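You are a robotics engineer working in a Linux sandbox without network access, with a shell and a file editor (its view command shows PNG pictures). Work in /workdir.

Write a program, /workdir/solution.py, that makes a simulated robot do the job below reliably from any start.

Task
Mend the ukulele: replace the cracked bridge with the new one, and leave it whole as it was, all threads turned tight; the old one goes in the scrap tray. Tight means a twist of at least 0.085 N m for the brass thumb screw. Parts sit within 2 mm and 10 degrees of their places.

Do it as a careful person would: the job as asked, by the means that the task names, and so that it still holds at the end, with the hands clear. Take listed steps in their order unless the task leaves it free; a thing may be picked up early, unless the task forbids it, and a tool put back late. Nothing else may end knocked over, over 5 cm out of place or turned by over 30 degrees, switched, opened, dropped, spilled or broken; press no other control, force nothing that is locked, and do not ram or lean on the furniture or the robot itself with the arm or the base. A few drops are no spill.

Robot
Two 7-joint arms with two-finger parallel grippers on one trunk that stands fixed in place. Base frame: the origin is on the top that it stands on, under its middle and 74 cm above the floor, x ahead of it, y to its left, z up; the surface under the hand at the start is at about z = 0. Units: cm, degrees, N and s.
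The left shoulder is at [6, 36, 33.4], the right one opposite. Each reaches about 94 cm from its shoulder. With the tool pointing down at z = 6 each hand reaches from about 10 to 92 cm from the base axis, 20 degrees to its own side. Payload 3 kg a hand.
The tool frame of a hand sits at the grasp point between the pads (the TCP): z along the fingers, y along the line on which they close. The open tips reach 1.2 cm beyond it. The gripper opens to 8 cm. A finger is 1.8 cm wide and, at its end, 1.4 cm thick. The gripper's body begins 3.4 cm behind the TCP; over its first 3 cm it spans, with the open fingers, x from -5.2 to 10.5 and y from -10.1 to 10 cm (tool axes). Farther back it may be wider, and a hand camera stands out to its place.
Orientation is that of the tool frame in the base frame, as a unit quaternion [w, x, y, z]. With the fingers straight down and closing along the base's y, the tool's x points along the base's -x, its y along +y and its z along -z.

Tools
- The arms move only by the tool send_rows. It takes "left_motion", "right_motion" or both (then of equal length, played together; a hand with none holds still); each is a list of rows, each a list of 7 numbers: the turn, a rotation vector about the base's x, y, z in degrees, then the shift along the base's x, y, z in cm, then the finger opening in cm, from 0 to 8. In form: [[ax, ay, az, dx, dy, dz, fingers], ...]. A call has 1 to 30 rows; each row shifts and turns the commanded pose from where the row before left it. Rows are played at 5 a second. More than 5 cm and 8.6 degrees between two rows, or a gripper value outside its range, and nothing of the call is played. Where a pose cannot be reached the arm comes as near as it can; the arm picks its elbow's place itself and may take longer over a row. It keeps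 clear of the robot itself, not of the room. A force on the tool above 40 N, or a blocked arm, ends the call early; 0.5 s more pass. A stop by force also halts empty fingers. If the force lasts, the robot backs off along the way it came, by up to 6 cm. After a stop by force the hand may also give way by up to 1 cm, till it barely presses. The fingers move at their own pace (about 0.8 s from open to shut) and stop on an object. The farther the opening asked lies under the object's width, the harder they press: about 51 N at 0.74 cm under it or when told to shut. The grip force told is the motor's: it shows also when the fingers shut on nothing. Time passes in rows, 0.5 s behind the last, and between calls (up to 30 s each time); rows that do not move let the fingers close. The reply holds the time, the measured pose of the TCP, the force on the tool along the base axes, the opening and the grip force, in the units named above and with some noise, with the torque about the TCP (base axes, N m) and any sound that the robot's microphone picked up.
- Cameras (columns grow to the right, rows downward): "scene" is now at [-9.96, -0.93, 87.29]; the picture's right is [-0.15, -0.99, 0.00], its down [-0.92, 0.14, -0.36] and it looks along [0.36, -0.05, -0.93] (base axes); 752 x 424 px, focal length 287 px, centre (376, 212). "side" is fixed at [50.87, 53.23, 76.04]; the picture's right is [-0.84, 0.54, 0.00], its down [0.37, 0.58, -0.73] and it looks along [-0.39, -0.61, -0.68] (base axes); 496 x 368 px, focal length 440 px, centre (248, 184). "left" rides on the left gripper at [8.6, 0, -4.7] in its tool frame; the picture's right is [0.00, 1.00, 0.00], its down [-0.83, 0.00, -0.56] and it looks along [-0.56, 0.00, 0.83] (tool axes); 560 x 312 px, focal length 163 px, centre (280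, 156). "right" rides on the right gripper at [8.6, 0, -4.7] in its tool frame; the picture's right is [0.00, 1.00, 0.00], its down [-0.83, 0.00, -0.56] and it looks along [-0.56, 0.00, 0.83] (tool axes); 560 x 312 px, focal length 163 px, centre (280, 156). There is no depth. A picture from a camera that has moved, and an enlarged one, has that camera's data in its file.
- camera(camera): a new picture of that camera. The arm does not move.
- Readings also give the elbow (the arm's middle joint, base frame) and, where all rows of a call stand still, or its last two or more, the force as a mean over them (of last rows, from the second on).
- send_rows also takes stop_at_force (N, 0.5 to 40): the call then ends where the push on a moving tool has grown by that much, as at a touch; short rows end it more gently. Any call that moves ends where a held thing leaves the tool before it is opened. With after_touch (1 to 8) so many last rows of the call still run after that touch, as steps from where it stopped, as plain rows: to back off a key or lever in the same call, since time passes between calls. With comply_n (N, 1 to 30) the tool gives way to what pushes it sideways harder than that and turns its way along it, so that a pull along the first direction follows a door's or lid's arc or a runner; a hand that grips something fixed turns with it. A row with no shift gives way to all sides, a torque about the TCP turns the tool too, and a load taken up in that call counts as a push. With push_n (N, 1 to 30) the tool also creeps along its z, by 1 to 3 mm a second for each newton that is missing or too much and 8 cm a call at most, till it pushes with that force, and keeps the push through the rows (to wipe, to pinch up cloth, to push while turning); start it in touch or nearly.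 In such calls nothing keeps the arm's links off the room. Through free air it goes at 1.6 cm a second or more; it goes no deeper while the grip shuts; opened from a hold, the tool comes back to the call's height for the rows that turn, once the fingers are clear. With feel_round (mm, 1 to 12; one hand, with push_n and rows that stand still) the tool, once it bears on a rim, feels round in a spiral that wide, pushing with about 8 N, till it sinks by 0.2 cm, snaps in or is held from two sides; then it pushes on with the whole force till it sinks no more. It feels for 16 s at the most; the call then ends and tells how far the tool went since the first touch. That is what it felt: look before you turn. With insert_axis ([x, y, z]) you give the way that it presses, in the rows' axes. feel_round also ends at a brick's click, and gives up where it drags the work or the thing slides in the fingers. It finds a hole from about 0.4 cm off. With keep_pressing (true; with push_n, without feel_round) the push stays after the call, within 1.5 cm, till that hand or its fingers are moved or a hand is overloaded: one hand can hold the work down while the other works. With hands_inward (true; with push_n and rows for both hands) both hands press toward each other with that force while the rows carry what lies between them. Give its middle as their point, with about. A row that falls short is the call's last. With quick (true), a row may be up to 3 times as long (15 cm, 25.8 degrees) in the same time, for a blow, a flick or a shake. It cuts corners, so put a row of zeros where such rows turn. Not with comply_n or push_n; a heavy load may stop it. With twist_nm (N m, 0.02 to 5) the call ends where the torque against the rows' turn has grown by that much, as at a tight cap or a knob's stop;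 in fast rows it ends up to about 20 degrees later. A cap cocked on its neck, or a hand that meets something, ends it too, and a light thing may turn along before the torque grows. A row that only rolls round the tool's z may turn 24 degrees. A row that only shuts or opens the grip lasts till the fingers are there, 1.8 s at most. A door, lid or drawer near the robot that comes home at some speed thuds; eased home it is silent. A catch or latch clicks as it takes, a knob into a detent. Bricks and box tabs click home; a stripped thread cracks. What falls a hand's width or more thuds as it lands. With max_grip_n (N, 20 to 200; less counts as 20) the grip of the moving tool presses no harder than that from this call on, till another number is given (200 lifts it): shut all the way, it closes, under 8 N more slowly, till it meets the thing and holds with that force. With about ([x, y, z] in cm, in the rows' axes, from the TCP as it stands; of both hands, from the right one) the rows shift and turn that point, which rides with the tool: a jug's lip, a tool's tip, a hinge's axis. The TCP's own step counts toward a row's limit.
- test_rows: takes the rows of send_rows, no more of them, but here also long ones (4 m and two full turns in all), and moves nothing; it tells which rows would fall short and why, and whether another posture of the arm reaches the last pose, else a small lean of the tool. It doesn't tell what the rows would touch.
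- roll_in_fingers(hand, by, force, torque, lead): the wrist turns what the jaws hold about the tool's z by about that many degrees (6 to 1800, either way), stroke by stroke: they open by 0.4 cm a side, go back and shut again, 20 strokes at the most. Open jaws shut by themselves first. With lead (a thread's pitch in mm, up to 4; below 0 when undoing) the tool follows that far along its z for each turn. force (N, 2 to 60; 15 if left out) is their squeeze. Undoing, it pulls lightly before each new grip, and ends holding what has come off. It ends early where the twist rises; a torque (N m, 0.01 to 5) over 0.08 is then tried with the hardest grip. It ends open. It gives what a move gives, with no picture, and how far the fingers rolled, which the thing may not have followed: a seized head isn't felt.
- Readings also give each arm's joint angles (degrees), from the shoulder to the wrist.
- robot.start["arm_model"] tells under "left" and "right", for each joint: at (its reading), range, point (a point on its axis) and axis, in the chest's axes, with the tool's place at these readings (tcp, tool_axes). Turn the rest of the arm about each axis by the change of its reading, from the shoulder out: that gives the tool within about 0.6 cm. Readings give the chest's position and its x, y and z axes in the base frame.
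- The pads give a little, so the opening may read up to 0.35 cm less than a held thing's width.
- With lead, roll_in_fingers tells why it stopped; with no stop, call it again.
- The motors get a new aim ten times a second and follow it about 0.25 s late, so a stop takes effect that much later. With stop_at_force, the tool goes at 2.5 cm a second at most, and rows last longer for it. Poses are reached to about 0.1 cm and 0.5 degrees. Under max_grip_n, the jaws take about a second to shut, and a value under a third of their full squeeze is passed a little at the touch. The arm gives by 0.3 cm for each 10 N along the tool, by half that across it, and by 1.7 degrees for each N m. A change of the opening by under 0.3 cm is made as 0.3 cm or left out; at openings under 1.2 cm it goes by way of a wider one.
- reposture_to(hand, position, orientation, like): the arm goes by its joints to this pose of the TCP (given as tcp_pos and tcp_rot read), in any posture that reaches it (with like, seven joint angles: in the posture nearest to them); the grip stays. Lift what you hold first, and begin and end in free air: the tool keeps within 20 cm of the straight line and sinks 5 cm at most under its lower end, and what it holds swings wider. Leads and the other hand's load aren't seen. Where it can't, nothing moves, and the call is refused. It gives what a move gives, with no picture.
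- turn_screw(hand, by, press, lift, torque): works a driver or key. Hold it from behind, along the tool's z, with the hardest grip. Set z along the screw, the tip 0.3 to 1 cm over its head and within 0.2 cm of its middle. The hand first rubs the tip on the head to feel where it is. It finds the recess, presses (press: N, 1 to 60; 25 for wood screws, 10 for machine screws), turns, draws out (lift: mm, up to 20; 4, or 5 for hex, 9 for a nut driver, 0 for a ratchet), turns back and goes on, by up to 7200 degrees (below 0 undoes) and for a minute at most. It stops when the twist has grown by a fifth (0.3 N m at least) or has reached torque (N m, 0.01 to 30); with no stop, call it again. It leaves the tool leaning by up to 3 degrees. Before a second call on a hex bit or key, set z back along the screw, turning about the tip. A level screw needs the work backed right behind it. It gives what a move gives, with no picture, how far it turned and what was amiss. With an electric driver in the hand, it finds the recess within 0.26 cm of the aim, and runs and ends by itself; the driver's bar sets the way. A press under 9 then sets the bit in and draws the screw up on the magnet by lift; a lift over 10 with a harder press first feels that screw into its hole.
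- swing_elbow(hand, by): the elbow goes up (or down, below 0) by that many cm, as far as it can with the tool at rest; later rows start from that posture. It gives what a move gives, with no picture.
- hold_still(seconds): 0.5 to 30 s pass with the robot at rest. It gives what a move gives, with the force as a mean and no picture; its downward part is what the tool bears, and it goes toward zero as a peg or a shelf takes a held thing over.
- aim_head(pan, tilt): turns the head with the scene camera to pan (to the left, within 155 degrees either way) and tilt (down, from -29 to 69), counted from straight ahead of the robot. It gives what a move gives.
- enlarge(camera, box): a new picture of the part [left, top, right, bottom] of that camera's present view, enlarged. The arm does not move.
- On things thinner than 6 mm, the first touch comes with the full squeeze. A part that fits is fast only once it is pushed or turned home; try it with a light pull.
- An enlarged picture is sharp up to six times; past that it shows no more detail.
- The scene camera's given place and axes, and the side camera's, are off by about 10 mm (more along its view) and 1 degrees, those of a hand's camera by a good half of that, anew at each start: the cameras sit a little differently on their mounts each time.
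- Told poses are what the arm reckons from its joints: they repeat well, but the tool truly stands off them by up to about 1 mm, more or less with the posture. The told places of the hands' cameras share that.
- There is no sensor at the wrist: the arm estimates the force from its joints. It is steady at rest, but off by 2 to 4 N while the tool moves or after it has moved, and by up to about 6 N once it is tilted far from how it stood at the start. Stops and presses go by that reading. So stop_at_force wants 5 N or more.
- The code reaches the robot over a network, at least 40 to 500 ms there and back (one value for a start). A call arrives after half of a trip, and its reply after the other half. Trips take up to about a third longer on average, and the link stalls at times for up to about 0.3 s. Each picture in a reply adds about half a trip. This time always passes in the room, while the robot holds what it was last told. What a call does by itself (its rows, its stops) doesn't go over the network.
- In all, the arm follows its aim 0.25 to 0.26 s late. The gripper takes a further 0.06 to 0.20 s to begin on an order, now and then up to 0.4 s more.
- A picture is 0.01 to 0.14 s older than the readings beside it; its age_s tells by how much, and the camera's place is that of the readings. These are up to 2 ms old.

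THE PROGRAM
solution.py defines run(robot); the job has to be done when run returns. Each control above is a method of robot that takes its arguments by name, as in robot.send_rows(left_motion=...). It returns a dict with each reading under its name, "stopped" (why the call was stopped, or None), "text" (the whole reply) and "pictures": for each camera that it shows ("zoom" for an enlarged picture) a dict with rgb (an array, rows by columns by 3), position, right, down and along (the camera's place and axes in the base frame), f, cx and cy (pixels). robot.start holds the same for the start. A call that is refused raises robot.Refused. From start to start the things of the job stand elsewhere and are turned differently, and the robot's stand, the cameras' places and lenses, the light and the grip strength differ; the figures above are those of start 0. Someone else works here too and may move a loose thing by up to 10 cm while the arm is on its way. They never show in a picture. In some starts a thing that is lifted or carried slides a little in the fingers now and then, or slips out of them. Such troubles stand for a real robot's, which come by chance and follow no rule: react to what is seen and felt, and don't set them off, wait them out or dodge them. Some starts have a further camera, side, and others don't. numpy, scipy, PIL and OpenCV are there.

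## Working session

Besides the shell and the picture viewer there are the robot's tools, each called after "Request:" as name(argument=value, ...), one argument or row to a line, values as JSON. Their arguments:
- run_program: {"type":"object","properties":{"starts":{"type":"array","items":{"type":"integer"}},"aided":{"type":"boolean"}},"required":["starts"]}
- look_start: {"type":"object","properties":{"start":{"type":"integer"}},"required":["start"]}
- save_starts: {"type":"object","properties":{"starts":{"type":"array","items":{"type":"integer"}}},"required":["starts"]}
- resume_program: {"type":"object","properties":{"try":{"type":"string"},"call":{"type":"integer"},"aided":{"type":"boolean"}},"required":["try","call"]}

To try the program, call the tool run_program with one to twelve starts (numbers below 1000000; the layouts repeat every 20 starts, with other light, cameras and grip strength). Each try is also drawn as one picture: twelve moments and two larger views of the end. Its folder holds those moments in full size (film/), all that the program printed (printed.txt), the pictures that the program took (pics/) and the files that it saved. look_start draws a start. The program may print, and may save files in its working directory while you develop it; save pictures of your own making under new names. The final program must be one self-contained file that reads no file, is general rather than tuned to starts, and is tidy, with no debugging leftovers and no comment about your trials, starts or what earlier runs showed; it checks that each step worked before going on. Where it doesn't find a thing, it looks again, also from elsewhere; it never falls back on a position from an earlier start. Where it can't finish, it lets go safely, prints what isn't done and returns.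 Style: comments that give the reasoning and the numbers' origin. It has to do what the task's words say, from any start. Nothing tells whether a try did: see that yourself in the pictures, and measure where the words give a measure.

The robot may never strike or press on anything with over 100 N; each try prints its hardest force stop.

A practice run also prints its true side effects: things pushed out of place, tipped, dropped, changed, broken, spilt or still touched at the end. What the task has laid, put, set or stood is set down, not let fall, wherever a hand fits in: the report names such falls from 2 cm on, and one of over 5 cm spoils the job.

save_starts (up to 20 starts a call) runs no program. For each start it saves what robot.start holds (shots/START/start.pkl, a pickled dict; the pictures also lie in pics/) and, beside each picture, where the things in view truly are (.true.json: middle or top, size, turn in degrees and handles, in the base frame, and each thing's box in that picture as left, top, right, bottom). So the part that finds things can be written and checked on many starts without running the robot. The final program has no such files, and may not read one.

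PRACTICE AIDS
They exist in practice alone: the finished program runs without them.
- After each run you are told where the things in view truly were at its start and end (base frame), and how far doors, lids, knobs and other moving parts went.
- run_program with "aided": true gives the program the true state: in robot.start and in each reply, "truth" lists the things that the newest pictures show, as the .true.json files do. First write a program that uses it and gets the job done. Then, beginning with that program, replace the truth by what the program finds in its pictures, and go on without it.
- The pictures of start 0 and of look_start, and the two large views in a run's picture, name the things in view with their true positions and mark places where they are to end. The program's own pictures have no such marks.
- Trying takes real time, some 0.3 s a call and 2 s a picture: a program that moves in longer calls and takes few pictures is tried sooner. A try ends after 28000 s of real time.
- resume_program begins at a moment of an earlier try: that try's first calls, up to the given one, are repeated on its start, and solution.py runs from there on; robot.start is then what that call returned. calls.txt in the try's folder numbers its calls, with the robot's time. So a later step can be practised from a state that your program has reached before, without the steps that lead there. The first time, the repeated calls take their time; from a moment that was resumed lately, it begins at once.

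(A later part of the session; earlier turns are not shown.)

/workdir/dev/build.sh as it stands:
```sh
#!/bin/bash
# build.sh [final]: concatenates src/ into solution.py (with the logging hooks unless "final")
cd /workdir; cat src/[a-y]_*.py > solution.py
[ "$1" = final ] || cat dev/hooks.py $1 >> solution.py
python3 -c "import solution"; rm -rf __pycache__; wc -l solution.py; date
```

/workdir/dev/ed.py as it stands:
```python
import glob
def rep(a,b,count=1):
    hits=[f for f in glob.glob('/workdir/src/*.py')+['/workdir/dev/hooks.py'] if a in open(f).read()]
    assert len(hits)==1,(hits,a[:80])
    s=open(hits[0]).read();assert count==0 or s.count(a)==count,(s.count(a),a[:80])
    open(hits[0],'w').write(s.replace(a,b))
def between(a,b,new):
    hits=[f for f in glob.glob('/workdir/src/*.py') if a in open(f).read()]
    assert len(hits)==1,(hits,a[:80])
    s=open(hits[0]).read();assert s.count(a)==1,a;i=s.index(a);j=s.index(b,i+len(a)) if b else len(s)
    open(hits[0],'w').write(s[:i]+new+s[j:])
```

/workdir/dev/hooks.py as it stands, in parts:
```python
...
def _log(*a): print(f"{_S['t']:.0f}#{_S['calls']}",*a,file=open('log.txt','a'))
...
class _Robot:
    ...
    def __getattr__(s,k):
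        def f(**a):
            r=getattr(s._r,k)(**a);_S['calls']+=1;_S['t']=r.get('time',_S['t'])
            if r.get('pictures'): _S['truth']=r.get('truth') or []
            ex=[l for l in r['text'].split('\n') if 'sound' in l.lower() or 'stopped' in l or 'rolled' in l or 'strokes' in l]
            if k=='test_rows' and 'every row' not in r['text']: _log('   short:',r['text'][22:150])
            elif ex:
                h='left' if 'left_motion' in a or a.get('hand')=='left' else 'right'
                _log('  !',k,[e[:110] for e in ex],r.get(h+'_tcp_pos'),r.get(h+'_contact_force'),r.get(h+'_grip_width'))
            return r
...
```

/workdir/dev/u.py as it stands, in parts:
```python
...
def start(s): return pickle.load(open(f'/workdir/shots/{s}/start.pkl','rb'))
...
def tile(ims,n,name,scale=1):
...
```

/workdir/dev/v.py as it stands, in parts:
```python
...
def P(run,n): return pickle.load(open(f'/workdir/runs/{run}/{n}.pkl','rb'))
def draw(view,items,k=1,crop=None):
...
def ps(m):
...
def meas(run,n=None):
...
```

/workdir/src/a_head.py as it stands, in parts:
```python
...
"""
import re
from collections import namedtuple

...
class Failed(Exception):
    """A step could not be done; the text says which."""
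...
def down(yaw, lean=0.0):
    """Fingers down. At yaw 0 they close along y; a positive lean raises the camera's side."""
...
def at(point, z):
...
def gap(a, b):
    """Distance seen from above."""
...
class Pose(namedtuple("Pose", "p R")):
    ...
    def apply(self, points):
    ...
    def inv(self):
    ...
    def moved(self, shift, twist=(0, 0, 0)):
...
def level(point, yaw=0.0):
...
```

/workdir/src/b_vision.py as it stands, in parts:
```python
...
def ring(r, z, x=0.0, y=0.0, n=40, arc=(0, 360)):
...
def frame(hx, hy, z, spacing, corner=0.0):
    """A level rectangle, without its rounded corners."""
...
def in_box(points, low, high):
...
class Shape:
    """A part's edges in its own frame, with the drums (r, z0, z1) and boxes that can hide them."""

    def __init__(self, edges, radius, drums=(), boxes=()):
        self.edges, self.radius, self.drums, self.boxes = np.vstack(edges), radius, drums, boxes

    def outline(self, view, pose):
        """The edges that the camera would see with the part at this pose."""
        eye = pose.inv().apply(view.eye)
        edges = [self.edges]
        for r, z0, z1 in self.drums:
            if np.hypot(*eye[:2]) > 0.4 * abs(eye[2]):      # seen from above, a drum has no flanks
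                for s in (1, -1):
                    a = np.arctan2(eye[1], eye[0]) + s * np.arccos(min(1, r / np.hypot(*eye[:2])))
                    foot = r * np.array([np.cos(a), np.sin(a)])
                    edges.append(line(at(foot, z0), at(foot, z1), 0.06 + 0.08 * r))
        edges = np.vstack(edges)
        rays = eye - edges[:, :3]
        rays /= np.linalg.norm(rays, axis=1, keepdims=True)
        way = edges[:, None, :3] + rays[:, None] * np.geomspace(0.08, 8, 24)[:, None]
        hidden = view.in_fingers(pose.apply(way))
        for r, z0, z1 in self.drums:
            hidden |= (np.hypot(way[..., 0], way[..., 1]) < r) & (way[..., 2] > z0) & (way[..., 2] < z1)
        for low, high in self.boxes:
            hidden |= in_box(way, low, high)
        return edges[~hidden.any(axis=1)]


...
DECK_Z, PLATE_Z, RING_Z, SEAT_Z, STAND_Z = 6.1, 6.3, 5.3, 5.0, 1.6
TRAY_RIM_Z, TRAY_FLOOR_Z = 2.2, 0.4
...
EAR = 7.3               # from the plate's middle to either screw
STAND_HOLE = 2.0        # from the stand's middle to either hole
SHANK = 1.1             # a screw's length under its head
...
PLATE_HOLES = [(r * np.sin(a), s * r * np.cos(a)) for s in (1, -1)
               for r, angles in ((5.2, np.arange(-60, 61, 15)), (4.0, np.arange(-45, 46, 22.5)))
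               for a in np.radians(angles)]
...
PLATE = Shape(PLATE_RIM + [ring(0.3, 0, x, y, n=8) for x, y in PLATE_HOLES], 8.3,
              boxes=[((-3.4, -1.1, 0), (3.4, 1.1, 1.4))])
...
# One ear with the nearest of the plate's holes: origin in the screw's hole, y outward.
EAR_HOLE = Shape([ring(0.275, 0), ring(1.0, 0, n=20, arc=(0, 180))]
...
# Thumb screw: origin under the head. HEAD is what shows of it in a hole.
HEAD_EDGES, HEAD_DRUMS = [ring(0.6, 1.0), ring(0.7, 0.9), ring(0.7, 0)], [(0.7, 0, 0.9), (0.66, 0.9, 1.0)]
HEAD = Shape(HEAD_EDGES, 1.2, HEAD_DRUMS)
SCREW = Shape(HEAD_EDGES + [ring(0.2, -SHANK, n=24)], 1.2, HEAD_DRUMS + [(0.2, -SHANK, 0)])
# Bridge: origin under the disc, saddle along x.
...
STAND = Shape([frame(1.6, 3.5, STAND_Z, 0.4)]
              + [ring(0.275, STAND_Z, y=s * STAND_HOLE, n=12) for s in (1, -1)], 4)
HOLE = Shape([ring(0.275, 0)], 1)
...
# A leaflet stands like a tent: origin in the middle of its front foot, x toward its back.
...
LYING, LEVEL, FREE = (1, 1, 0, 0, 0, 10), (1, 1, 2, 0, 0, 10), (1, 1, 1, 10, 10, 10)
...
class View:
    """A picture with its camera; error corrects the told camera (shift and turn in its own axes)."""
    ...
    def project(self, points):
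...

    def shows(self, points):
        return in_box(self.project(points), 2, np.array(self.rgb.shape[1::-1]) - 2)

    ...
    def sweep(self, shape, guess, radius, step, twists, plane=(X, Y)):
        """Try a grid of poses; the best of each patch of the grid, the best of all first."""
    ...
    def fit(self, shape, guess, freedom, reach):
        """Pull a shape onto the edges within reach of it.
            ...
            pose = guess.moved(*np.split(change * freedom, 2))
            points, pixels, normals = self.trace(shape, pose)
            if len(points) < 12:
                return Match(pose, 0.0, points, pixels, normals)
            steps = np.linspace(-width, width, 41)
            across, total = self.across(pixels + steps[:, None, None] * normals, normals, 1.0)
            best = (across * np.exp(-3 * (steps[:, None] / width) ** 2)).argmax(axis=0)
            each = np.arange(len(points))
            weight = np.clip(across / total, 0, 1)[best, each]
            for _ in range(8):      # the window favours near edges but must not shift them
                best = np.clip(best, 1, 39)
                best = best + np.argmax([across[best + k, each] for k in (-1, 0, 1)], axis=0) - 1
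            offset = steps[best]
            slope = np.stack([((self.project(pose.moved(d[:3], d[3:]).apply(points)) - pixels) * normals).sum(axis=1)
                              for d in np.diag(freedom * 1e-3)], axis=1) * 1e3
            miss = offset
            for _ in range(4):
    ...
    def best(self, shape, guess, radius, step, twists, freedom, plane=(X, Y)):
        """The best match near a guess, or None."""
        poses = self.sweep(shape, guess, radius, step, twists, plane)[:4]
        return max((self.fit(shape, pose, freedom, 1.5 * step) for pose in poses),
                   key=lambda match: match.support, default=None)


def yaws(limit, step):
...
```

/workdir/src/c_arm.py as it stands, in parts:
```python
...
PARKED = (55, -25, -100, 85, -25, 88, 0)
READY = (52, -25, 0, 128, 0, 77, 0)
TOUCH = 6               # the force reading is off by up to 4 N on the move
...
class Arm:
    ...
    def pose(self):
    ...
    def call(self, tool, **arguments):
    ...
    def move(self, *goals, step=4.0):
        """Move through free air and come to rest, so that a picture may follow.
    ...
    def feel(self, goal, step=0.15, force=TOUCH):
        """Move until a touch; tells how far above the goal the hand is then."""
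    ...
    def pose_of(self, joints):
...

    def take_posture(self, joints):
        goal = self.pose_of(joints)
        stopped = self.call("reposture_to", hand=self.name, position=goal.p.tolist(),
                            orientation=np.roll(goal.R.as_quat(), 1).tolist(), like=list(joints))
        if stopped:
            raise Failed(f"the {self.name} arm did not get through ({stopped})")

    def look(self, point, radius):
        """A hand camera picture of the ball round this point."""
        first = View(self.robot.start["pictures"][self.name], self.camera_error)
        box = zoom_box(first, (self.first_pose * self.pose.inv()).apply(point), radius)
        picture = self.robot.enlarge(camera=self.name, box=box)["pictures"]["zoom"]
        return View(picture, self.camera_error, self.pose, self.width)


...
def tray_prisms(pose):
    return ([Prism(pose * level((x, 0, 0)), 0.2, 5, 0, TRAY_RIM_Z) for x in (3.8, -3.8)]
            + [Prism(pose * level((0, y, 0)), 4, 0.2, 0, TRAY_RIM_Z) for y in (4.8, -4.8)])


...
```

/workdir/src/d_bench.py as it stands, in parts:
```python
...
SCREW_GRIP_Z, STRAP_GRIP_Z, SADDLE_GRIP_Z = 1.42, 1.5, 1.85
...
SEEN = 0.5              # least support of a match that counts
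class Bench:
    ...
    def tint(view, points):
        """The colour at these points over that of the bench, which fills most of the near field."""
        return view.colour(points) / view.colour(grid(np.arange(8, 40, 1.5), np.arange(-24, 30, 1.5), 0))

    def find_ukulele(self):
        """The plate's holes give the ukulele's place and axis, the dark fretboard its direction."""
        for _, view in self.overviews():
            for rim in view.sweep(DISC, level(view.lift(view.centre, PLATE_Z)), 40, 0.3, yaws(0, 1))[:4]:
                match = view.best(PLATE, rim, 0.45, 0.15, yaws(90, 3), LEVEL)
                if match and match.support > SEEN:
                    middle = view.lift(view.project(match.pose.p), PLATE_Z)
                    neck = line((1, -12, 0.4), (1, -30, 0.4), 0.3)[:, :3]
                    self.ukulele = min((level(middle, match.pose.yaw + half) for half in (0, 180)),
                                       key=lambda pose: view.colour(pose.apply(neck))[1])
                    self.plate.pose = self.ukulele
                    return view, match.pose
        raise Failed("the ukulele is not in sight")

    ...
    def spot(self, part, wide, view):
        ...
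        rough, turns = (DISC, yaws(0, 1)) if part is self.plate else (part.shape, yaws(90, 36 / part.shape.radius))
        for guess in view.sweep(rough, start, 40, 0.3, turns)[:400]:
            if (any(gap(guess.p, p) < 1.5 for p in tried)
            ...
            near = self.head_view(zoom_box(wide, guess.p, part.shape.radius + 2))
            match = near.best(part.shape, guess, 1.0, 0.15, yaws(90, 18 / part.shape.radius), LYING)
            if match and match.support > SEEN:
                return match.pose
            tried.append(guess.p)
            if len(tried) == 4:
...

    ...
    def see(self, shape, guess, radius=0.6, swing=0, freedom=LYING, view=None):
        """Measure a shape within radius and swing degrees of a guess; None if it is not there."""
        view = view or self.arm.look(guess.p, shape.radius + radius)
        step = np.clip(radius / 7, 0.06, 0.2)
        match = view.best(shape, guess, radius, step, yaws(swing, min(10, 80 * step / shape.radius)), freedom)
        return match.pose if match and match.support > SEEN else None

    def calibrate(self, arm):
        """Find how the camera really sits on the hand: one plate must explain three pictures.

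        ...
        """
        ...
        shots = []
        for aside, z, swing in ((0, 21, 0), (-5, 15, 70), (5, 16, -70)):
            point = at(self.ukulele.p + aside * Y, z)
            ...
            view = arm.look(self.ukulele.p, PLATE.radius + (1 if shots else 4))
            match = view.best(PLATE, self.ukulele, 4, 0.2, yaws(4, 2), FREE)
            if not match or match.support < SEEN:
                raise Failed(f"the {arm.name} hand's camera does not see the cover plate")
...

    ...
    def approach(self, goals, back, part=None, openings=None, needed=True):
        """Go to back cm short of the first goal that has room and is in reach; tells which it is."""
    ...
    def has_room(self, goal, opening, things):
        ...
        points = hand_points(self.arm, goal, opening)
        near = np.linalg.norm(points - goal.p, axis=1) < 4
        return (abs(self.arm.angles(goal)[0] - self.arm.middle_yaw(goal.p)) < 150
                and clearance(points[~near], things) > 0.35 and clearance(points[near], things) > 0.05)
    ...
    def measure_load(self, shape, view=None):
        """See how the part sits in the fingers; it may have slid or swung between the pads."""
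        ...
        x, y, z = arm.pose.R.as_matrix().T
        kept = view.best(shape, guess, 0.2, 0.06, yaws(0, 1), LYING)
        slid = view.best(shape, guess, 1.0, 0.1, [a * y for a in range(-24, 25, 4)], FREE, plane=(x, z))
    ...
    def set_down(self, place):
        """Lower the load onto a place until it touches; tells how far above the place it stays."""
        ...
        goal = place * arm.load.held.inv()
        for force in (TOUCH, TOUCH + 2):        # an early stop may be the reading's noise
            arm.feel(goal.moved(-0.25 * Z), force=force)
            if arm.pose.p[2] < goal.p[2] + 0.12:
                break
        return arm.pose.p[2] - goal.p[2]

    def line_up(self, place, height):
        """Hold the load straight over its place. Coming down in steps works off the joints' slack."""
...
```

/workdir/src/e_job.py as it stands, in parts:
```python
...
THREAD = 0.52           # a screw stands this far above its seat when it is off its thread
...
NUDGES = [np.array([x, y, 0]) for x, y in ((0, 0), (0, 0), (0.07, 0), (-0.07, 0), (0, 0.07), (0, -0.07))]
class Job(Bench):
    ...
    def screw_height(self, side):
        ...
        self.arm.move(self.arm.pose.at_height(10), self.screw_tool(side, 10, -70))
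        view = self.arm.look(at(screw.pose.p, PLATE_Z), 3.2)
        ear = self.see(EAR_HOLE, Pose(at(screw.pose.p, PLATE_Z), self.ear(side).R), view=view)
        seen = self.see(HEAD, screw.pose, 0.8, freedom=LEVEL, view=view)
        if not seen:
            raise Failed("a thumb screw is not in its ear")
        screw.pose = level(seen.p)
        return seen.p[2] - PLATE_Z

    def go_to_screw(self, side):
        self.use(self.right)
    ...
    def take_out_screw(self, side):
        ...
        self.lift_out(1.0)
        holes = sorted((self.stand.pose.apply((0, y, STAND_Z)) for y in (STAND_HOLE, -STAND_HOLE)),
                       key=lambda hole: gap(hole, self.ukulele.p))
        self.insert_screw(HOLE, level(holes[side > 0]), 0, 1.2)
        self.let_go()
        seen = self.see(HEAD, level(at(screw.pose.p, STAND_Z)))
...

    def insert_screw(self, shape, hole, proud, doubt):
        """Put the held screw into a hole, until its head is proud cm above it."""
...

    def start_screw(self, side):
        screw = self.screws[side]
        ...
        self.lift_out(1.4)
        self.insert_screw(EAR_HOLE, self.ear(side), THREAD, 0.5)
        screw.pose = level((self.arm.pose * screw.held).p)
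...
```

View /workdir/pics/t.png

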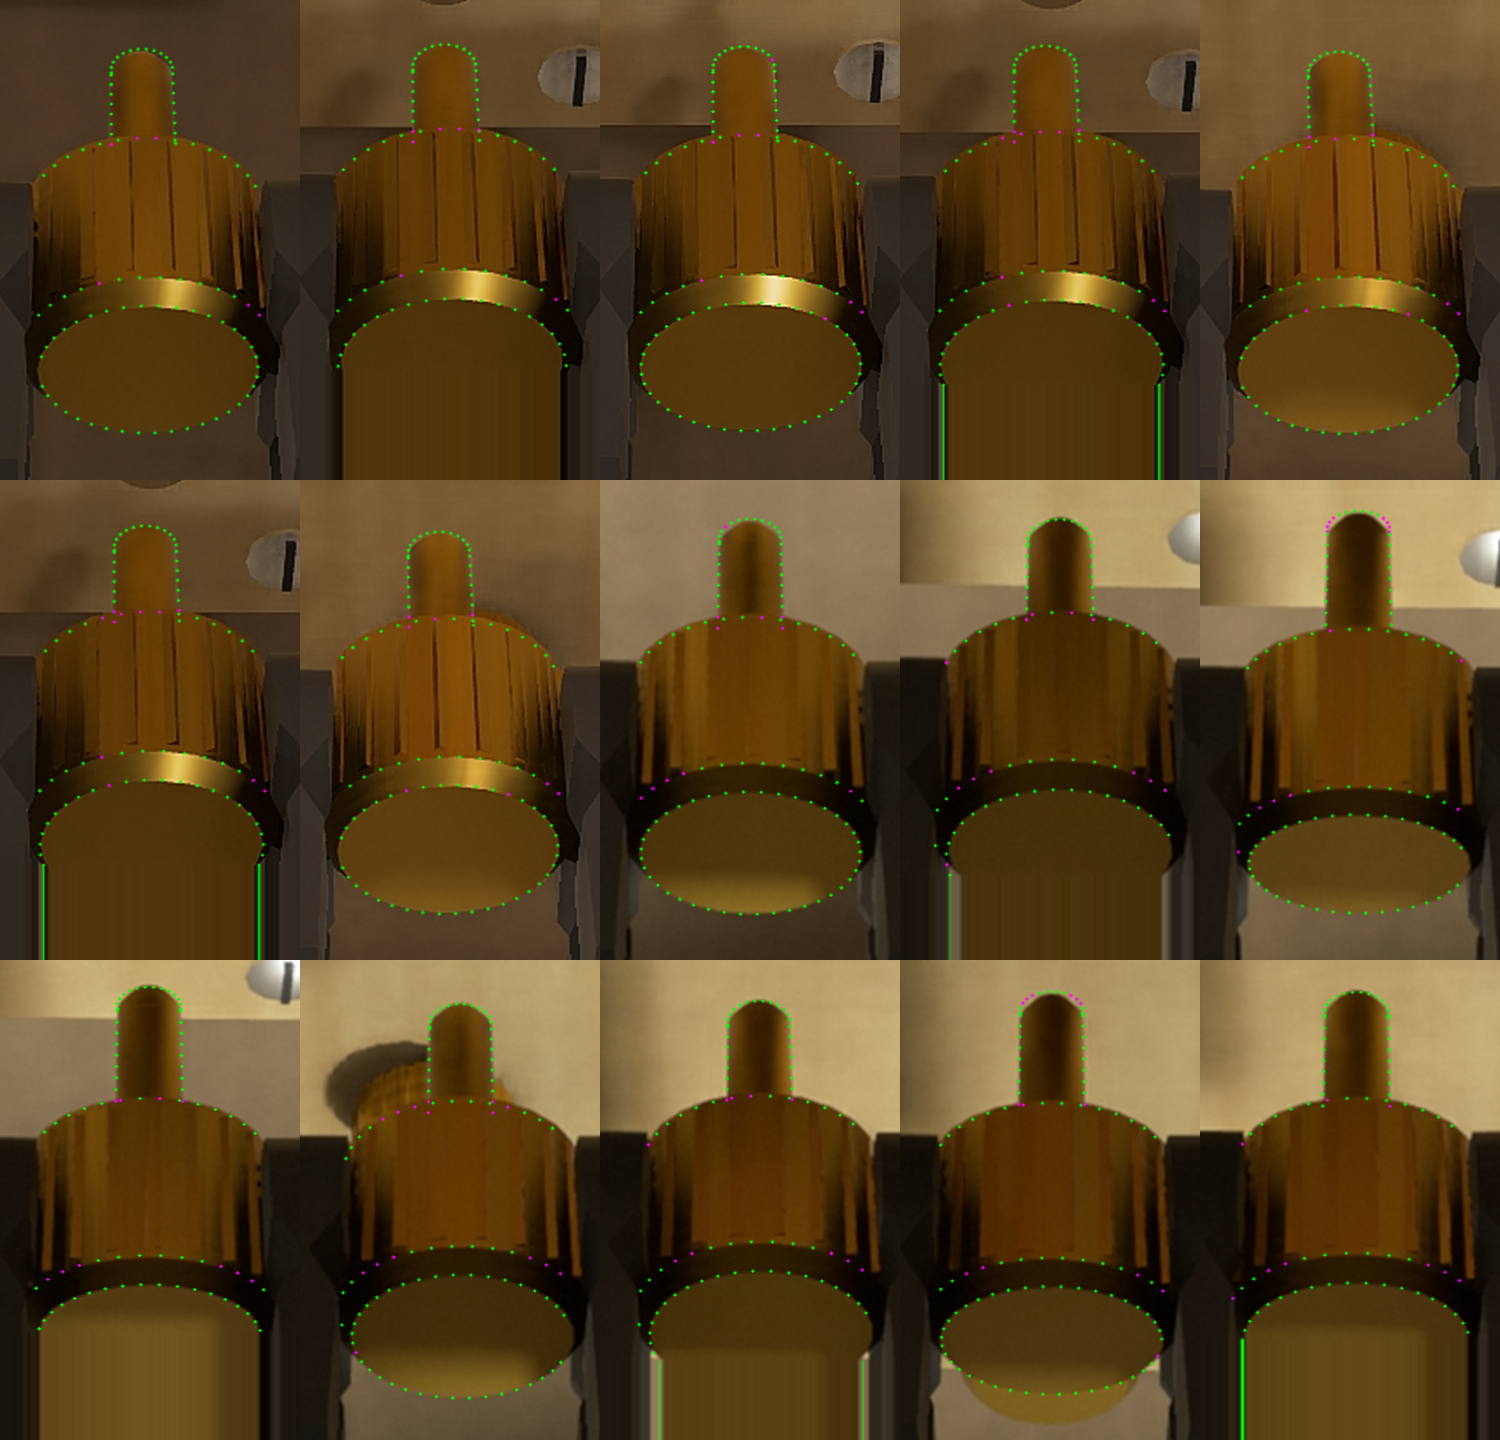

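```bash
cd /workdir/dev; python3 - <<'E'
from ed import *
rep("ring(0.2, -SHANK, n=24)], 1.2, HEAD_DRUMS + [(0.2, -SHANK, 0)])","ring(0.195, -1.025, n=24)], 1.2, HEAD_DRUMS + [(0.195, -1.0, 0)])")
rep("EAR_HOLE = Shape([ring(0.275, 0)","EAR_HOLE = Shape([ring(0.3, 0)")
rep("[ring(0.275, STAND_Z","[ring(0.29, STAND_Z")
rep("HOLE = Shape([ring(0.275, 0)], 1)","HOLE = Shape([ring(0.29, 0)], 1)")
rep("np.clip(across / total, 0, 1)[best, each]","np.clip(across / total, 0, 1)[best, each] * self.shows(pose.apply(points), width + 2)")
rep('''    def shows(self, points):
        return in_box(self.project(points), 2, np.array(self.rgb.shape[1::-1]) - 2)''','''    def shows(self, points, margin=2):
        return in_box(self.project(points), margin, np.array(self.rgb.shape[1::-1]) - margin)

    def redness(self):
        """The same view with only pure red showing; woods are yellowish and drop out."""
        r, g, b = np.moveaxis(self.rgb + 8.0, -1, 0)
        red = np.clip(((r - g) / (r + g) - (g - b) / (g + b) - 0.12) * 800, 0, 160).astype(np.uint8)
        view = copy.copy(self)
        view.rgb, view._edges = np.dstack([red + 60] * 3), {}
        return view''')
rep("import re\n","import copy\nimport re\n")
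rep('''radius, drums=(), boxes=()):
        self.edges, self.radius, self.drums, self.boxes = np.vstack(edges), radius, drums, boxes''','''radius, drums=(), boxes=(), silhouette=False):
        self.edges, self.radius, self.drums, self.boxes = np.vstack(edges), radius, drums, boxes
        # Where along a ray to look for matter. A silhouette's edges have none behind them either.
        self.probes = np.outer((1, -1) if silhouette else 1, np.geomspace(0.08, 8, 24)).ravel()''')
rep("np.geomspace(0.08, 8, 24)[:, None]","self.probes[:, None]")
rep("TRAY = Shape([frame(4, 5, TRAY_RIM_Z, 0.5, corner=0.7)], 6.5)","TRAY = Shape([frame(4, 5, z, 0.4, corner=0.8) for z in (0, TRAY_RIM_Z)], 6.5,\n             boxes=[((-4, -5, 0), (4, 5, TRAY_RIM_Z))], silhouette=True)")
rep("        for guess in view.sweep(rough, start, 40, 0.3, turns)[:400]:","        for guess in (view.redness() if part is self.tray else view).sweep(rough, start, 40, 0.3, turns)[:400]:")
rep('''            match = near.best(part.shape, guess, 1.0, 0.15, yaws(90, 18 / part.shape.radius), LYING)
            if match and match.support > SEEN:
                return match.pose
''','''            seen = self.see(part.shape, guess, 1.0, 90, view=near)
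            if seen:
                return seen
''')
rep("        step = np.clip(radius / 7, 0.06, 0.2)\n","        view = view.redness() if shape is TRAY else view\n        step = np.clip(radius / 7, 0.06, 0.4 if shape is TRAY else 0.2)\n")
# calibration
rep("((0, 21, 0), (-5, 15, 70), (5, 16, -70))","((0, 21, 0), (-5, 14, 70), (0, 12, 0), (5, 14, -70))")
rep("explain three pictures","explain four pictures")
rep('''            match = view.best(PLATE, self.ukulele, 4, 0.2, yaws(4, 2), FREE)
            if not match or match.support < SEEN:''','''            match = max((view.best(PLATE, self.ukulele.moved(dz * Z), 4, 0.2, yaws(2, 2), FREE)
                         for dz in (-1.4, -0.7, 0, 0.7, 1.4)), key=lambda m: m.support)
            if match.support < SEEN:''')
rep('''        """The best match near a guess, or None."""
        poses = self.sweep(shape, guess, radius, step, twists, plane)[:4]
        return max((self.fit(shape, pose, freedom, 1.5 * step) for pose in poses),
                   key=lambda match: match.support, default=None)''','''        """The best match near a guess."""
        poses = self.sweep(shape, guess, radius, step, twists, plane)[:4] or [guess]
        return max((self.fit(shape, pose, freedom, 1.5 * step) for pose in poses), key=lambda m: m.support)''')
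rep("match and match.support > SEEN","match.support > SEEN",2)
between("        kept = view.best(shape, guess, 0.2","        return view\n",'''        match = view.best(shape, guess, 1.0, 0.07, [a * y for a in range(-24, 25, 4)], FREE, plane=(x, z))
        if match.support > 0.4:
            # One picture tells depth to 2 mm only. So long as the pinched point is seen along the
            # same ray as before, its depth is left as the grip gave it.
            pinched = arm.pose.apply(0.7 * Z)
            shift = (match.pose * guess.inv()).apply(pinched) - pinched
            ray = (pinched - view.eye) / np.linalg.norm(pinched - view.eye)
            depth = ray * (shift @ ray)
            stayed = np.linalg.norm(shift - depth) < 0.1 and np.linalg.norm(depth) < 0.25
            part.held = arm.pose.inv() * match.pose.moved(-depth * stayed)
''')
# screws
rep('''        holes = sorted((self.stand.pose.apply((0, y, STAND_Z)) for y in (STAND_HOLE, -STAND_HOLE)),
                       key=lambda hole: gap(hole, self.ukulele.p))
        self.insert_screw(HOLE, level(holes[side > 0]), 0, 1.2)
''','''        self.over_hole(self.stand_hole(side), 5)
        self.stand.pose = self.see(STAND, self.stand.pose, 1.4, 3) or self.stand.pose
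        self.insert_screw(HOLE, self.stand_hole(side), 0)
''')
between("    def insert_screw(","    def start_screw",'''    def stand_hole(self, side):
        """The first screw goes into the far hole, so that the second is not carried past it."""
        holes = sorted((self.stand.pose.apply((0, y, STAND_Z)) for y in (STAND_HOLE, -STAND_HOLE)),
                       key=lambda hole: gap(hole, self.ukulele.p))
        return level(holes[side > 0])

    def over_hole(self, hole, height):
        self.approach([Pose(hole.p + SCREW_GRIP_Z * Z, down(yaw)) for yaw in (90, 75, 105, 60, 120, 45)], height)

    def insert_screw(self, shape, hole, proud):
        """Put the held screw into a hole, until its head is proud cm above it."""
        arm, screw = self.arm, self.arm.load
        for nudge in NUDGES:
            arm.move(Pose(hole.p + (SHANK + 0.8 + SCREW_GRIP_Z) * Z, arm.pose.R), step=1.0)
            self.measure_load(SCREW)
            hole = self.see(shape, hole, 0.5)
            if not hole:
                raise Failed("the hole for a thumb screw is not in sight")
            place = level(hole.p + nudge + proud * Z, (arm.pose * screw.held).yaw)
            self.line_up(place, SHANK - proud + 0.2)
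            left = self.set_down(place)
            if left < 0.2:
                return
            # On the rim, the touch tells how far the tip really is from the hand.
            if abs(left + proud - SHANK) < 0.4:
                screw.held = screw.held.moved((left + proud - SHANK + 0.08) * Z)
        raise Failed("a thumb screw does not go into its hole")

''')
rep("        self.insert_screw(EAR_HOLE, self.ear(side), THREAD, 0.5)","        self.over_hole(self.ear(side), 2.5)\n        self.insert_screw(EAR_HOLE, self.ear(side), THREAD)")
rep('''        for force in (TOUCH, TOUCH + 2):        # an early stop may be the reading's noise
            arm.feel(goal.moved(-0.25 * Z), force=force)
            if arm.pose.p[2] < goal.p[2] + 0.12:
                break
        return arm.pose.p[2] - goal.p[2]''','''        return arm.feel(goal.moved(-0.25 * Z), step=0.1) - 0.25''')
rep('''        view = self.arm.look(at(screw.pose.p, PLATE_Z), 3.2)
        ear = self.see(EAR_HOLE, Pose(at(screw.pose.p, PLATE_Z), self.ear(side).R), view=view)
        seen = self.see(HEAD, screw.pose, 0.8, freedom=LEVEL, view=view)
        if not seen:
            raise Failed("a thumb screw is not in its ear")
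''','''        view = self.arm.look(at(screw.pose.p, PLATE_Z), 3.2)
        # The plate's holes give the screw's axis, which leaves only the height to be seen.
        ear = self.see(EAR_ROUND, Pose(at(screw.pose.p, PLATE_Z), self.ear(side).R), view=view)
        seen = self.see(HEAD, screw.pose, 0.8, freedom=LEVEL, view=view)
        if not (ear and seen and gap(ear.p, seen.p) < 0.3):
            raise Failed("a thumb screw is not in its ear")
        ray = seen.p - view.eye
        seen = seen.moved(ray * ((ear.p - seen.p)[:2] @ ray[:2]) / (ray[:2] @ ray[:2]))
''')
between("EAR_HOLE = Shape(","# Thumb screw: origin",'''EAR_ROUND = Shape([ring(1.0, 0, n=20, arc=(0, 180))]
                  + [ring(0.3, 0, x, y - EAR, n=16) for x, y in PLATE_HOLES if y > 5], 2.5)
EAR_HOLE = Shape([EAR_ROUND.edges, ring(0.3, 0)], 2.5)
''')
# the well is hollow: fingers are not checked against the ukulele there
rep('''        near = np.linalg.norm(points - goal.p, axis=1) < 4
''','''        near = np.linalg.norm(points - goal.p, axis=1) < 4.5
        if gap(goal.p, self.ukulele.p) < 3:
            points[near, 2] += DECK_Z - SEAT_Z      # the well is hollow
''')
between("    def take_posture(self, joints):","    def look(",'''    def take_posture(self, joints, halvings=2):
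        """Go by the joints; where the robot finds no way in one go, go there in halves."""
        goal = self.pose_of(joints)
        try:
            stopped = self.call("reposture_to", hand=self.name, position=goal.p.tolist(),
                                orientation=np.roll(goal.R.as_quat(), 1).tolist(), like=list(joints))
        except self.robot.Refused:
            if not halvings:
                raise
            for part_way in (np.mean([joints, self.readings[self.name + "_joint angles"]], axis=0).tolist(), joints):
                self.take_posture(part_way, halvings - 1)
            return
        if stopped:
            raise Failed(f"the {self.name} arm did not get through ({stopped})")

''')
rep("            r=getattr(s._r,k)(**a);","            try: r=getattr(s._r,k)(**a)\n            except s.Refused as e: _log('  ! REFUSED',k,e);raise\n            ")
E
cat > t5.py <<'E'
from v import *
class Fake: pass
r=Fake();r.start=start(0);j=Job(r)
for t in (0,.25,.5,.75,1): print(j.left.pose_of(np.array(READY)*(1-t)+t*np.array(PARKED)).p)
print([j.left.pose_of((np.array(start(s)[h+'_joint angles'])+PARKED)/2).p[2].round() for s in range(0,20,3) for h in('left','right')])
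ims=[]
for run,n in (('014_start31',8),('014_start28',8),('014_start23',9)):
    d=meas(run,n);v=d['view'].redness();m=v.best(TRAY,d['guess'],1,.15,yaws(10,2),LYING);print(d['shape'],ps(m));ims.append(draw(v,[(TRAY,m)]))
v=View(P('010_start7','tray'),np.zeros(6)).redness();m=v.best(TRAY,level([14,-25.5,0]),1.5,.2,yaws(10,2),LYING);print(ps(m));ims.append(draw(v,[(TRAY,m)]))
tile(ims,2,'t',.8)
E
python3 t5.py; ./build.sh
```

```text
[31.982  2.725 44.235]
[47.738 18.077 50.819]
[55.624 41.702 52.992]
[51.502 67.907 51.548]
[34.916 89.733 48.843]
[np.float64(51.0), np.float64(50.0), np.float64(50.0), np.float64(53.0), np.float64(51.0), np.float64(49.0), np.float64(57.0), np.float64(52.0), np.float64(50.0), np.float64(55.0), np.float64(49.0), np.float64(52.0), np.float64(55.0), np.float64(48.0)]
TRAY [ 19.022 -20.382   0.   ] yaw -3.6 tilt 0.0 sup 0.28
TRAY [ 24.179 -25.571   0.   ] yaw 0.4 tilt 0.0 sup 0.47
TRAY [ 12.789 -19.579   0.   ] yaw -90.6 tilt 0.0 sup 0.41
[ 14.108 -25.486   0.   ] yaw 0.2 tilt 0.0 sup 0.49
1252 solution.py
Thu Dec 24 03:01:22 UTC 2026
```

View /workdir/pics/t.png

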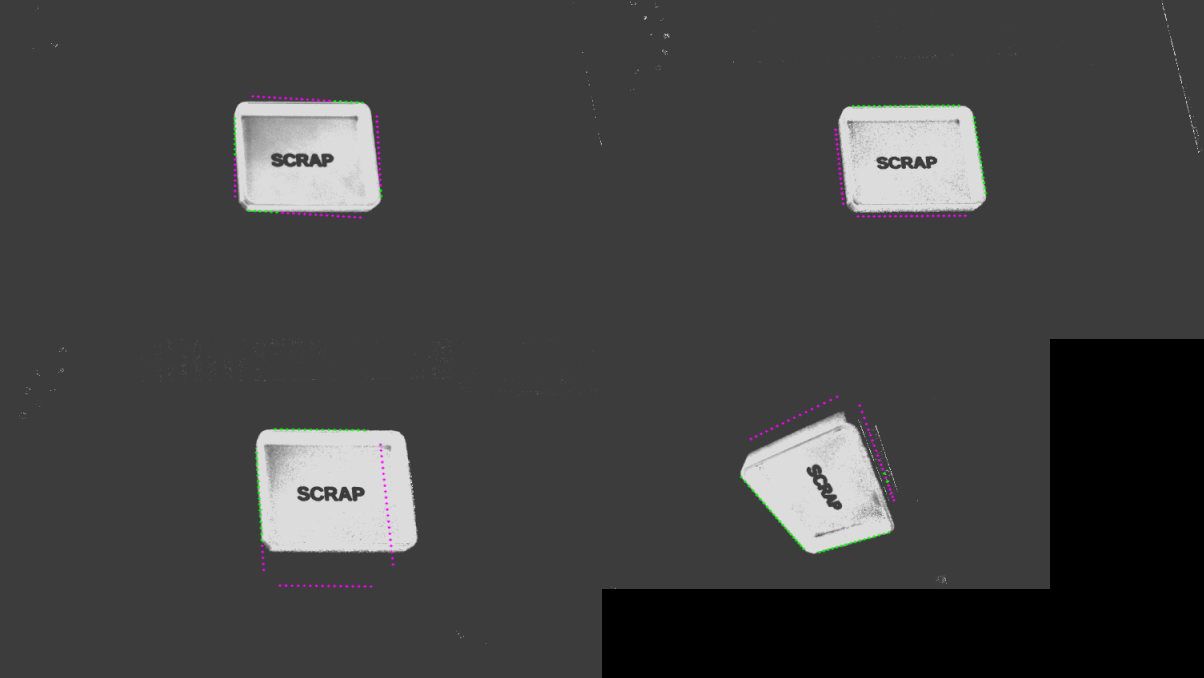

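```bash
cd /workdir/dev; cat > t5.py <<'E'
from v import *
V=[(meas(run,n)['view'].redness(),g) for run,n,g in (('014_start31',8,(19,-20.5)),('014_start28',8,(24,-25.5)),('014_start23',9,(14,-20.5)))]+[(View(P(f'010_start{s}','tray'),np.zeros(6)).redness(),(x,-25.5)) for s,x in((7,14),(2,24))]
R=[]
for a in (0,.05,.1,.2):
  for b in (0.1,.2,.3,.4,.5):
    S=Shape([frame(4-a,5-a,2.2,.4,.8),frame(4-b,5-b,0,.4,.8)],6.5,boxes=[((b-4,b-5,0),(4-b,5-b,2.2))],silhouette=True)
    ms=[v.best(S,level(at(g,0)),1,.15,yaws(2,2),LYING) for v,g in V];R.append((sum(m.support for m in ms),a,b,[ps(m) for m in ms]))
R.sort();print([r[:3] for r in R[-5:]],*R[-1][3],sep='\n')
E
python3 t5.py
```

```text
[(np.float64(3.750151083484417), 0.05, 0.2), (np.float64(3.7782931354359923), 0.05, 0.3), (np.float64(3.890538033395176), 0, 0.3), (np.float64(3.992380952380952), 0.1, 0.2), (np.float64(4.35), 0.2, 0.1)]
[ 19.113 -20.396   0.   ] yaw -0.2 tilt 0.0 sup 0.88
[ 24.436 -25.747   0.   ] yaw 0.8 tilt 0.0 sup 0.88
[ 13.962 -20.499   0.   ] yaw -0.1 tilt 0.0 sup 0.88
[ 13.581 -26.2     0.   ] yaw -0.1 tilt 0.0 sup 0.85
[ 24.6   -26.519   0.   ] yaw 0.0 tilt 0.0 sup 0.88
```

```bash
cd /workdir/dev; python3 - <<'E'
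from ed import *
rep("[frame(4, 5, z, 0.4, corner=0.8)","[frame(3.83, 4.83, z, 0.4, corner=0.8)")
rep("((-4, -5, 0), (4, 5, TRAY_RIM_Z))","((-3.83, -4.83, 0), (3.83, 4.83, TRAY_RIM_Z))")
rep("for x in (3.8, -3.8)]","for x in (3.7, -3.7)]");rep("for y in (4.8, -4.8)]","for y in (4.7, -4.7)]")
E
./build.sh
```

```text
1252 solution.py
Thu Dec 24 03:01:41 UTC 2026
```

Request:
run_program(
  starts=[20,23,28,31],
  aided=true,
)

```text
start 20: the program ran to its end; ended at 497 s after 275 calls; force stops 0; side effects: rz worn is still touched; picture: runs/015_start20/film.png
truly, at the start (base frame, cm): new bridge middle [32.1, 17.3, 0.8], turned -45.0 degrees; cover plate middle [22.0, -2.0, 6.6], turned -90.0 degrees; brass thumb screw middle [22.0, 5.3, 6.2], turned -90.0 degrees; brass thumb screw middle [22.0, -9.3, 6.2], turned -90.0 degrees; cracked bridge middle [22.0, -2.0, 5.8], turned -90.0 degrees; scrap tray top [14.0, -25.5, 0.4], turned 90.0 degrees; resonator leaflet middle [50.5, -17.6, 13.3], turned -95.0 degrees; pickup leaflet middle [52.9, 50.0, 13.3], turned -90.0 degrees; duster middle [43.9, -64.2, 2.5], its own corners [[45.2, -54.6, 0.1], [40.9, -63.3, 0.1], [43.8, -70.8, 0.1], [42.8, -60.4, 4.2]], 16% lying open; black screw coil middle [32.5, 39.0, 0.6], turned -90.0 degrees; polish bottle middle [27.5, -53.5, 4.1], turned -90.0 degrees
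truly, at the end (base frame, cm): new bridge middle [32.1, 17.3, 0.8], turned -45.0 degrees; cover plate middle [4.0, 14.9, 1.1], turned 180.0 degrees; brass thumb screw middle [16.0, 18.5, 1.6], turned 146.0 degrees; brass thumb screw middle [16.0, 14.6, 1.6], turned 104.0 degrees; cracked bridge middle [32.0, 2.8, 43.2], turned 38.0 degrees; scrap tray top [14.0, -25.5, 0.4], turned 90.0 degrees; resonator ukulele middle [22.0, -17.6, 3.9], turned -90.0 degrees; resonator leaflet middle [50.5, -17.6, 13.3], turned -95.0 degrees
Stopped: Failed('the left hand cannot get to [ 15. -24.   3.]'). Not done: put the cracked bridge in the scrap tray; seat the new bridge; put the cover plate on; start the neck screw; start the tail screw; tighten the tail screw; tighten the neck screw

start 23: the program ran to its end; ended at 543 s after 213 calls; force stops 1, the hardest at 42 N; side effects: rz bridge is still touched; picture: runs/015_start23/film.png
truly, at the start (base frame, cm): new bridge middle [27.7, 20.9, 0.8], turned 159.0 degrees; cover plate middle [22.0, 3.0, 6.6], turned -90.0 degrees; brass thumb screw middle [22.0, 10.3, 6.2], turned -90.0 degrees; brass thumb screw middle [22.0, -4.3, 6.2], turned -90.0 degrees; cracked bridge middle [22.0, 3.0, 5.8], turned -90.0 degrees; scrap tray top [14.0, -20.5, 0.4], turned 90.0 degrees; resonator leaflet middle [46.0, 6.8, 13.3], turned -95.0 degrees; pickup leaflet middle [52.8, 55.0, 13.3], turned -90.0 degrees; black screw coil middle [32.5, 44.0, 0.6], turned -90.0 degrees; open nickel cover middle [33.0, 55.0, 0.9], turned -90.0 degrees
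truly, at the end (base frame, cm): new bridge middle [22.0, 3.0, 5.9], turned 90.0 degrees; cover plate middle [2.5, 14.0, 1.1], turned -180.0 degrees; brass thumb screw middle [16.0, 23.5, 1.6], turned 127.0 degrees; brass thumb screw middle [16.0, 19.5, 1.6], turned 106.0 degrees; cracked bridge middle [13.2, -18.7, 1.2], turned -52.0 degrees; scrap tray top [14.0, -20.5, 0.4], turned 90.0 degrees; resonator ukulele middle [22.0, -12.7, 3.9], turned -90.0 degrees; resonator leaflet middle [46.0, 6.8, 13.3], turned -95.0 degrees; scrap tray middle [14.0, -20.5, 1.1], turned -90.0 degrees; black screw coil middle [32.5, 44.0, 0.6], turned -90.0 degrees
Stopped: Failed('the right arm did not get through (stopped in row 2 (right hand): the force on the tool passed its limit at 42 N (the readings are from after the stop); the commanded pose is now the measured one)'). Not done: seat the new bridge; put the cover plate on; start the neck screw; start the tail screw; tighten the tail screw; tighten the neck screw

start 28: the program ran to its end; ended at 709 s after 287 calls; force stops 0; side effects: none; picture: runs/015_start28/film.png
truly, at the start (base frame, cm): new bridge middle [33.9, 12.9, 0.8], turned -128.0 degrees; cover plate middle [32.0, -2.0, 6.6], turned -90.0 degrees; brass thumb screw middle [32.0, 5.3, 6.2], turned -90.0 degrees; brass thumb screw middle [32.0, -9.3, 6.2], turned -90.0 degrees; cracked bridge middle [32.0, -2.0, 5.8], turned -90.0 degrees; scrap tray top [24.0, -25.5, 0.4], turned 90.0 degrees; resonator leaflet middle [61.6, -0.2, 13.3], turned -92.0 degrees; black screw coil middle [42.5, 39.0, 0.6], turned -90.0 degrees; pickup leaflet middle [62.9, 50.0, 13.3], turned -90.0 degrees; polish bottle middle [37.5, -53.5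, 4.1], turned -90.0 degrees; resonator ukulele middle [32.0, -17.7, 3.9], turned -90.0 degrees; duster middle [53.9, -64.3, 2.5], its own corners [[55.1, -54.6, 0.1], [50.9, -63.3, 0.1], [53.8, -70.9, 0.1], [52.7, -60.4, 4.2]], 16% lying open; open nickel cover middle [43.0, 50.0, 0.9], turned -90.0 degrees; oil vial middle [31.0, -54.5, 3.0], turned -90.0 degrees; pickup base plate middle [34.1, 48.7, 2.4], turned -90.0 degrees
truly, at the end (base frame, cm): new bridge middle [31.9, -2.0, 5.8], turned -90.0 degrees; cover plate middle [14.0, 13.4, 1.1], turned 149.0 degrees; brass thumb screw middle [25.9, 18.6, 1.6], turned 123.0 degrees; brass thumb screw middle [26.1, 14.5, 1.6], turned 109.0 degrees; cracked bridge middle [23.2, -23.5, 1.2], turned -43.0 degrees; scrap tray top [24.0, -25.5, 0.4], turned 90.0 degrees; resonator ukulele middle [32.0, -17.7, 3.9], turned -89.0 degrees; scrap tray middle [24.0, -25.5, 1.1], turned -90.0 degrees; resonator leaflet middle [61.6, -0.2, 13.3], turned -92.0 degrees; black screw coil middle [42.5, 39.0, 0.6], turned -90.0 degrees
Stopped: Failed('the new bridge does not sit in its ring'). Not done: seat the new bridge; put the cover plate on; start the neck screw; start the tail screw; tighten the tail screw; tighten the neck screw

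start 31: the program ran to its end; ended at 525 s after 220 calls; force stops 0; side effects: none; picture: runs/015_start31/film.png
truly, at the start (base frame, cm): new bridge middle [42.0, 17.2, 0.8], turned 131.0 degrees; cover plate middle [27.0, 3.0, 6.6], turned -90.0 degrees; brass thumb screw middle [27.0, 10.3, 6.2], turned -90.0 degrees; brass thumb screw middle [27.0, -4.3, 6.2], turned -90.0 degrees; scrap tray top [19.0, -20.5, 0.4], turned 90.0 degrees; resonator leaflet middle [48.3, -10.5, 13.3], turned -92.0 degrees; pickup leaflet middle [57.9, 55.0, 13.3], turned -90.0 degrees; resonator ukulele middle [27.0, -12.7, 3.9], turned -90.0 degrees; black screw coil middle [37.5, 44.0, 0.6], turned -90.0 degrees
truly, at the end (base frame, cm): new bridge middle [42.2, 17.4, 0.8], turned 136.0 degrees; cover plate middle [7.6, 12.4, 1.1], turned 150.0 degrees; brass thumb screw middle [21.0, 23.5, 1.6], turned 116.0 degrees; brass thumb screw middle [21.0, 19.6, 1.6], turned 105.0 degrees; cracked bridge middle [18.2, -20.3, 1.2], turned -47.0 degrees; scrap tray top [19.0, -20.5, 0.4], turned 90.0 degrees; resonator ukulele middle [27.1, -12.8, 3.9], turned -90.0 degrees; resonator leaflet middle [48.3, -10.5, 13.3], turned -92.0 degrees; black screw coil middle [37.5, 44.0, 0.6], turned -90.0 degrees; open nickel cover middle [38.0, 55.0, 0.9], turned -90.0 degrees; pickup base plate middle [29.1, 53.7, 2.4], turned -90.0 degrees; pickup leaflet middle [57.9, 55.0, 13.3], turned -90.0 degrees; scrap tray middle [19.0, -20.5, 1.1], turned -90.0 degrees
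Stopped: Dropped(). Not done: seat the new bridge; put the cover plate on; start the neck screw; start the tail screw; tighten the tail screw; tighten the neck screw
```

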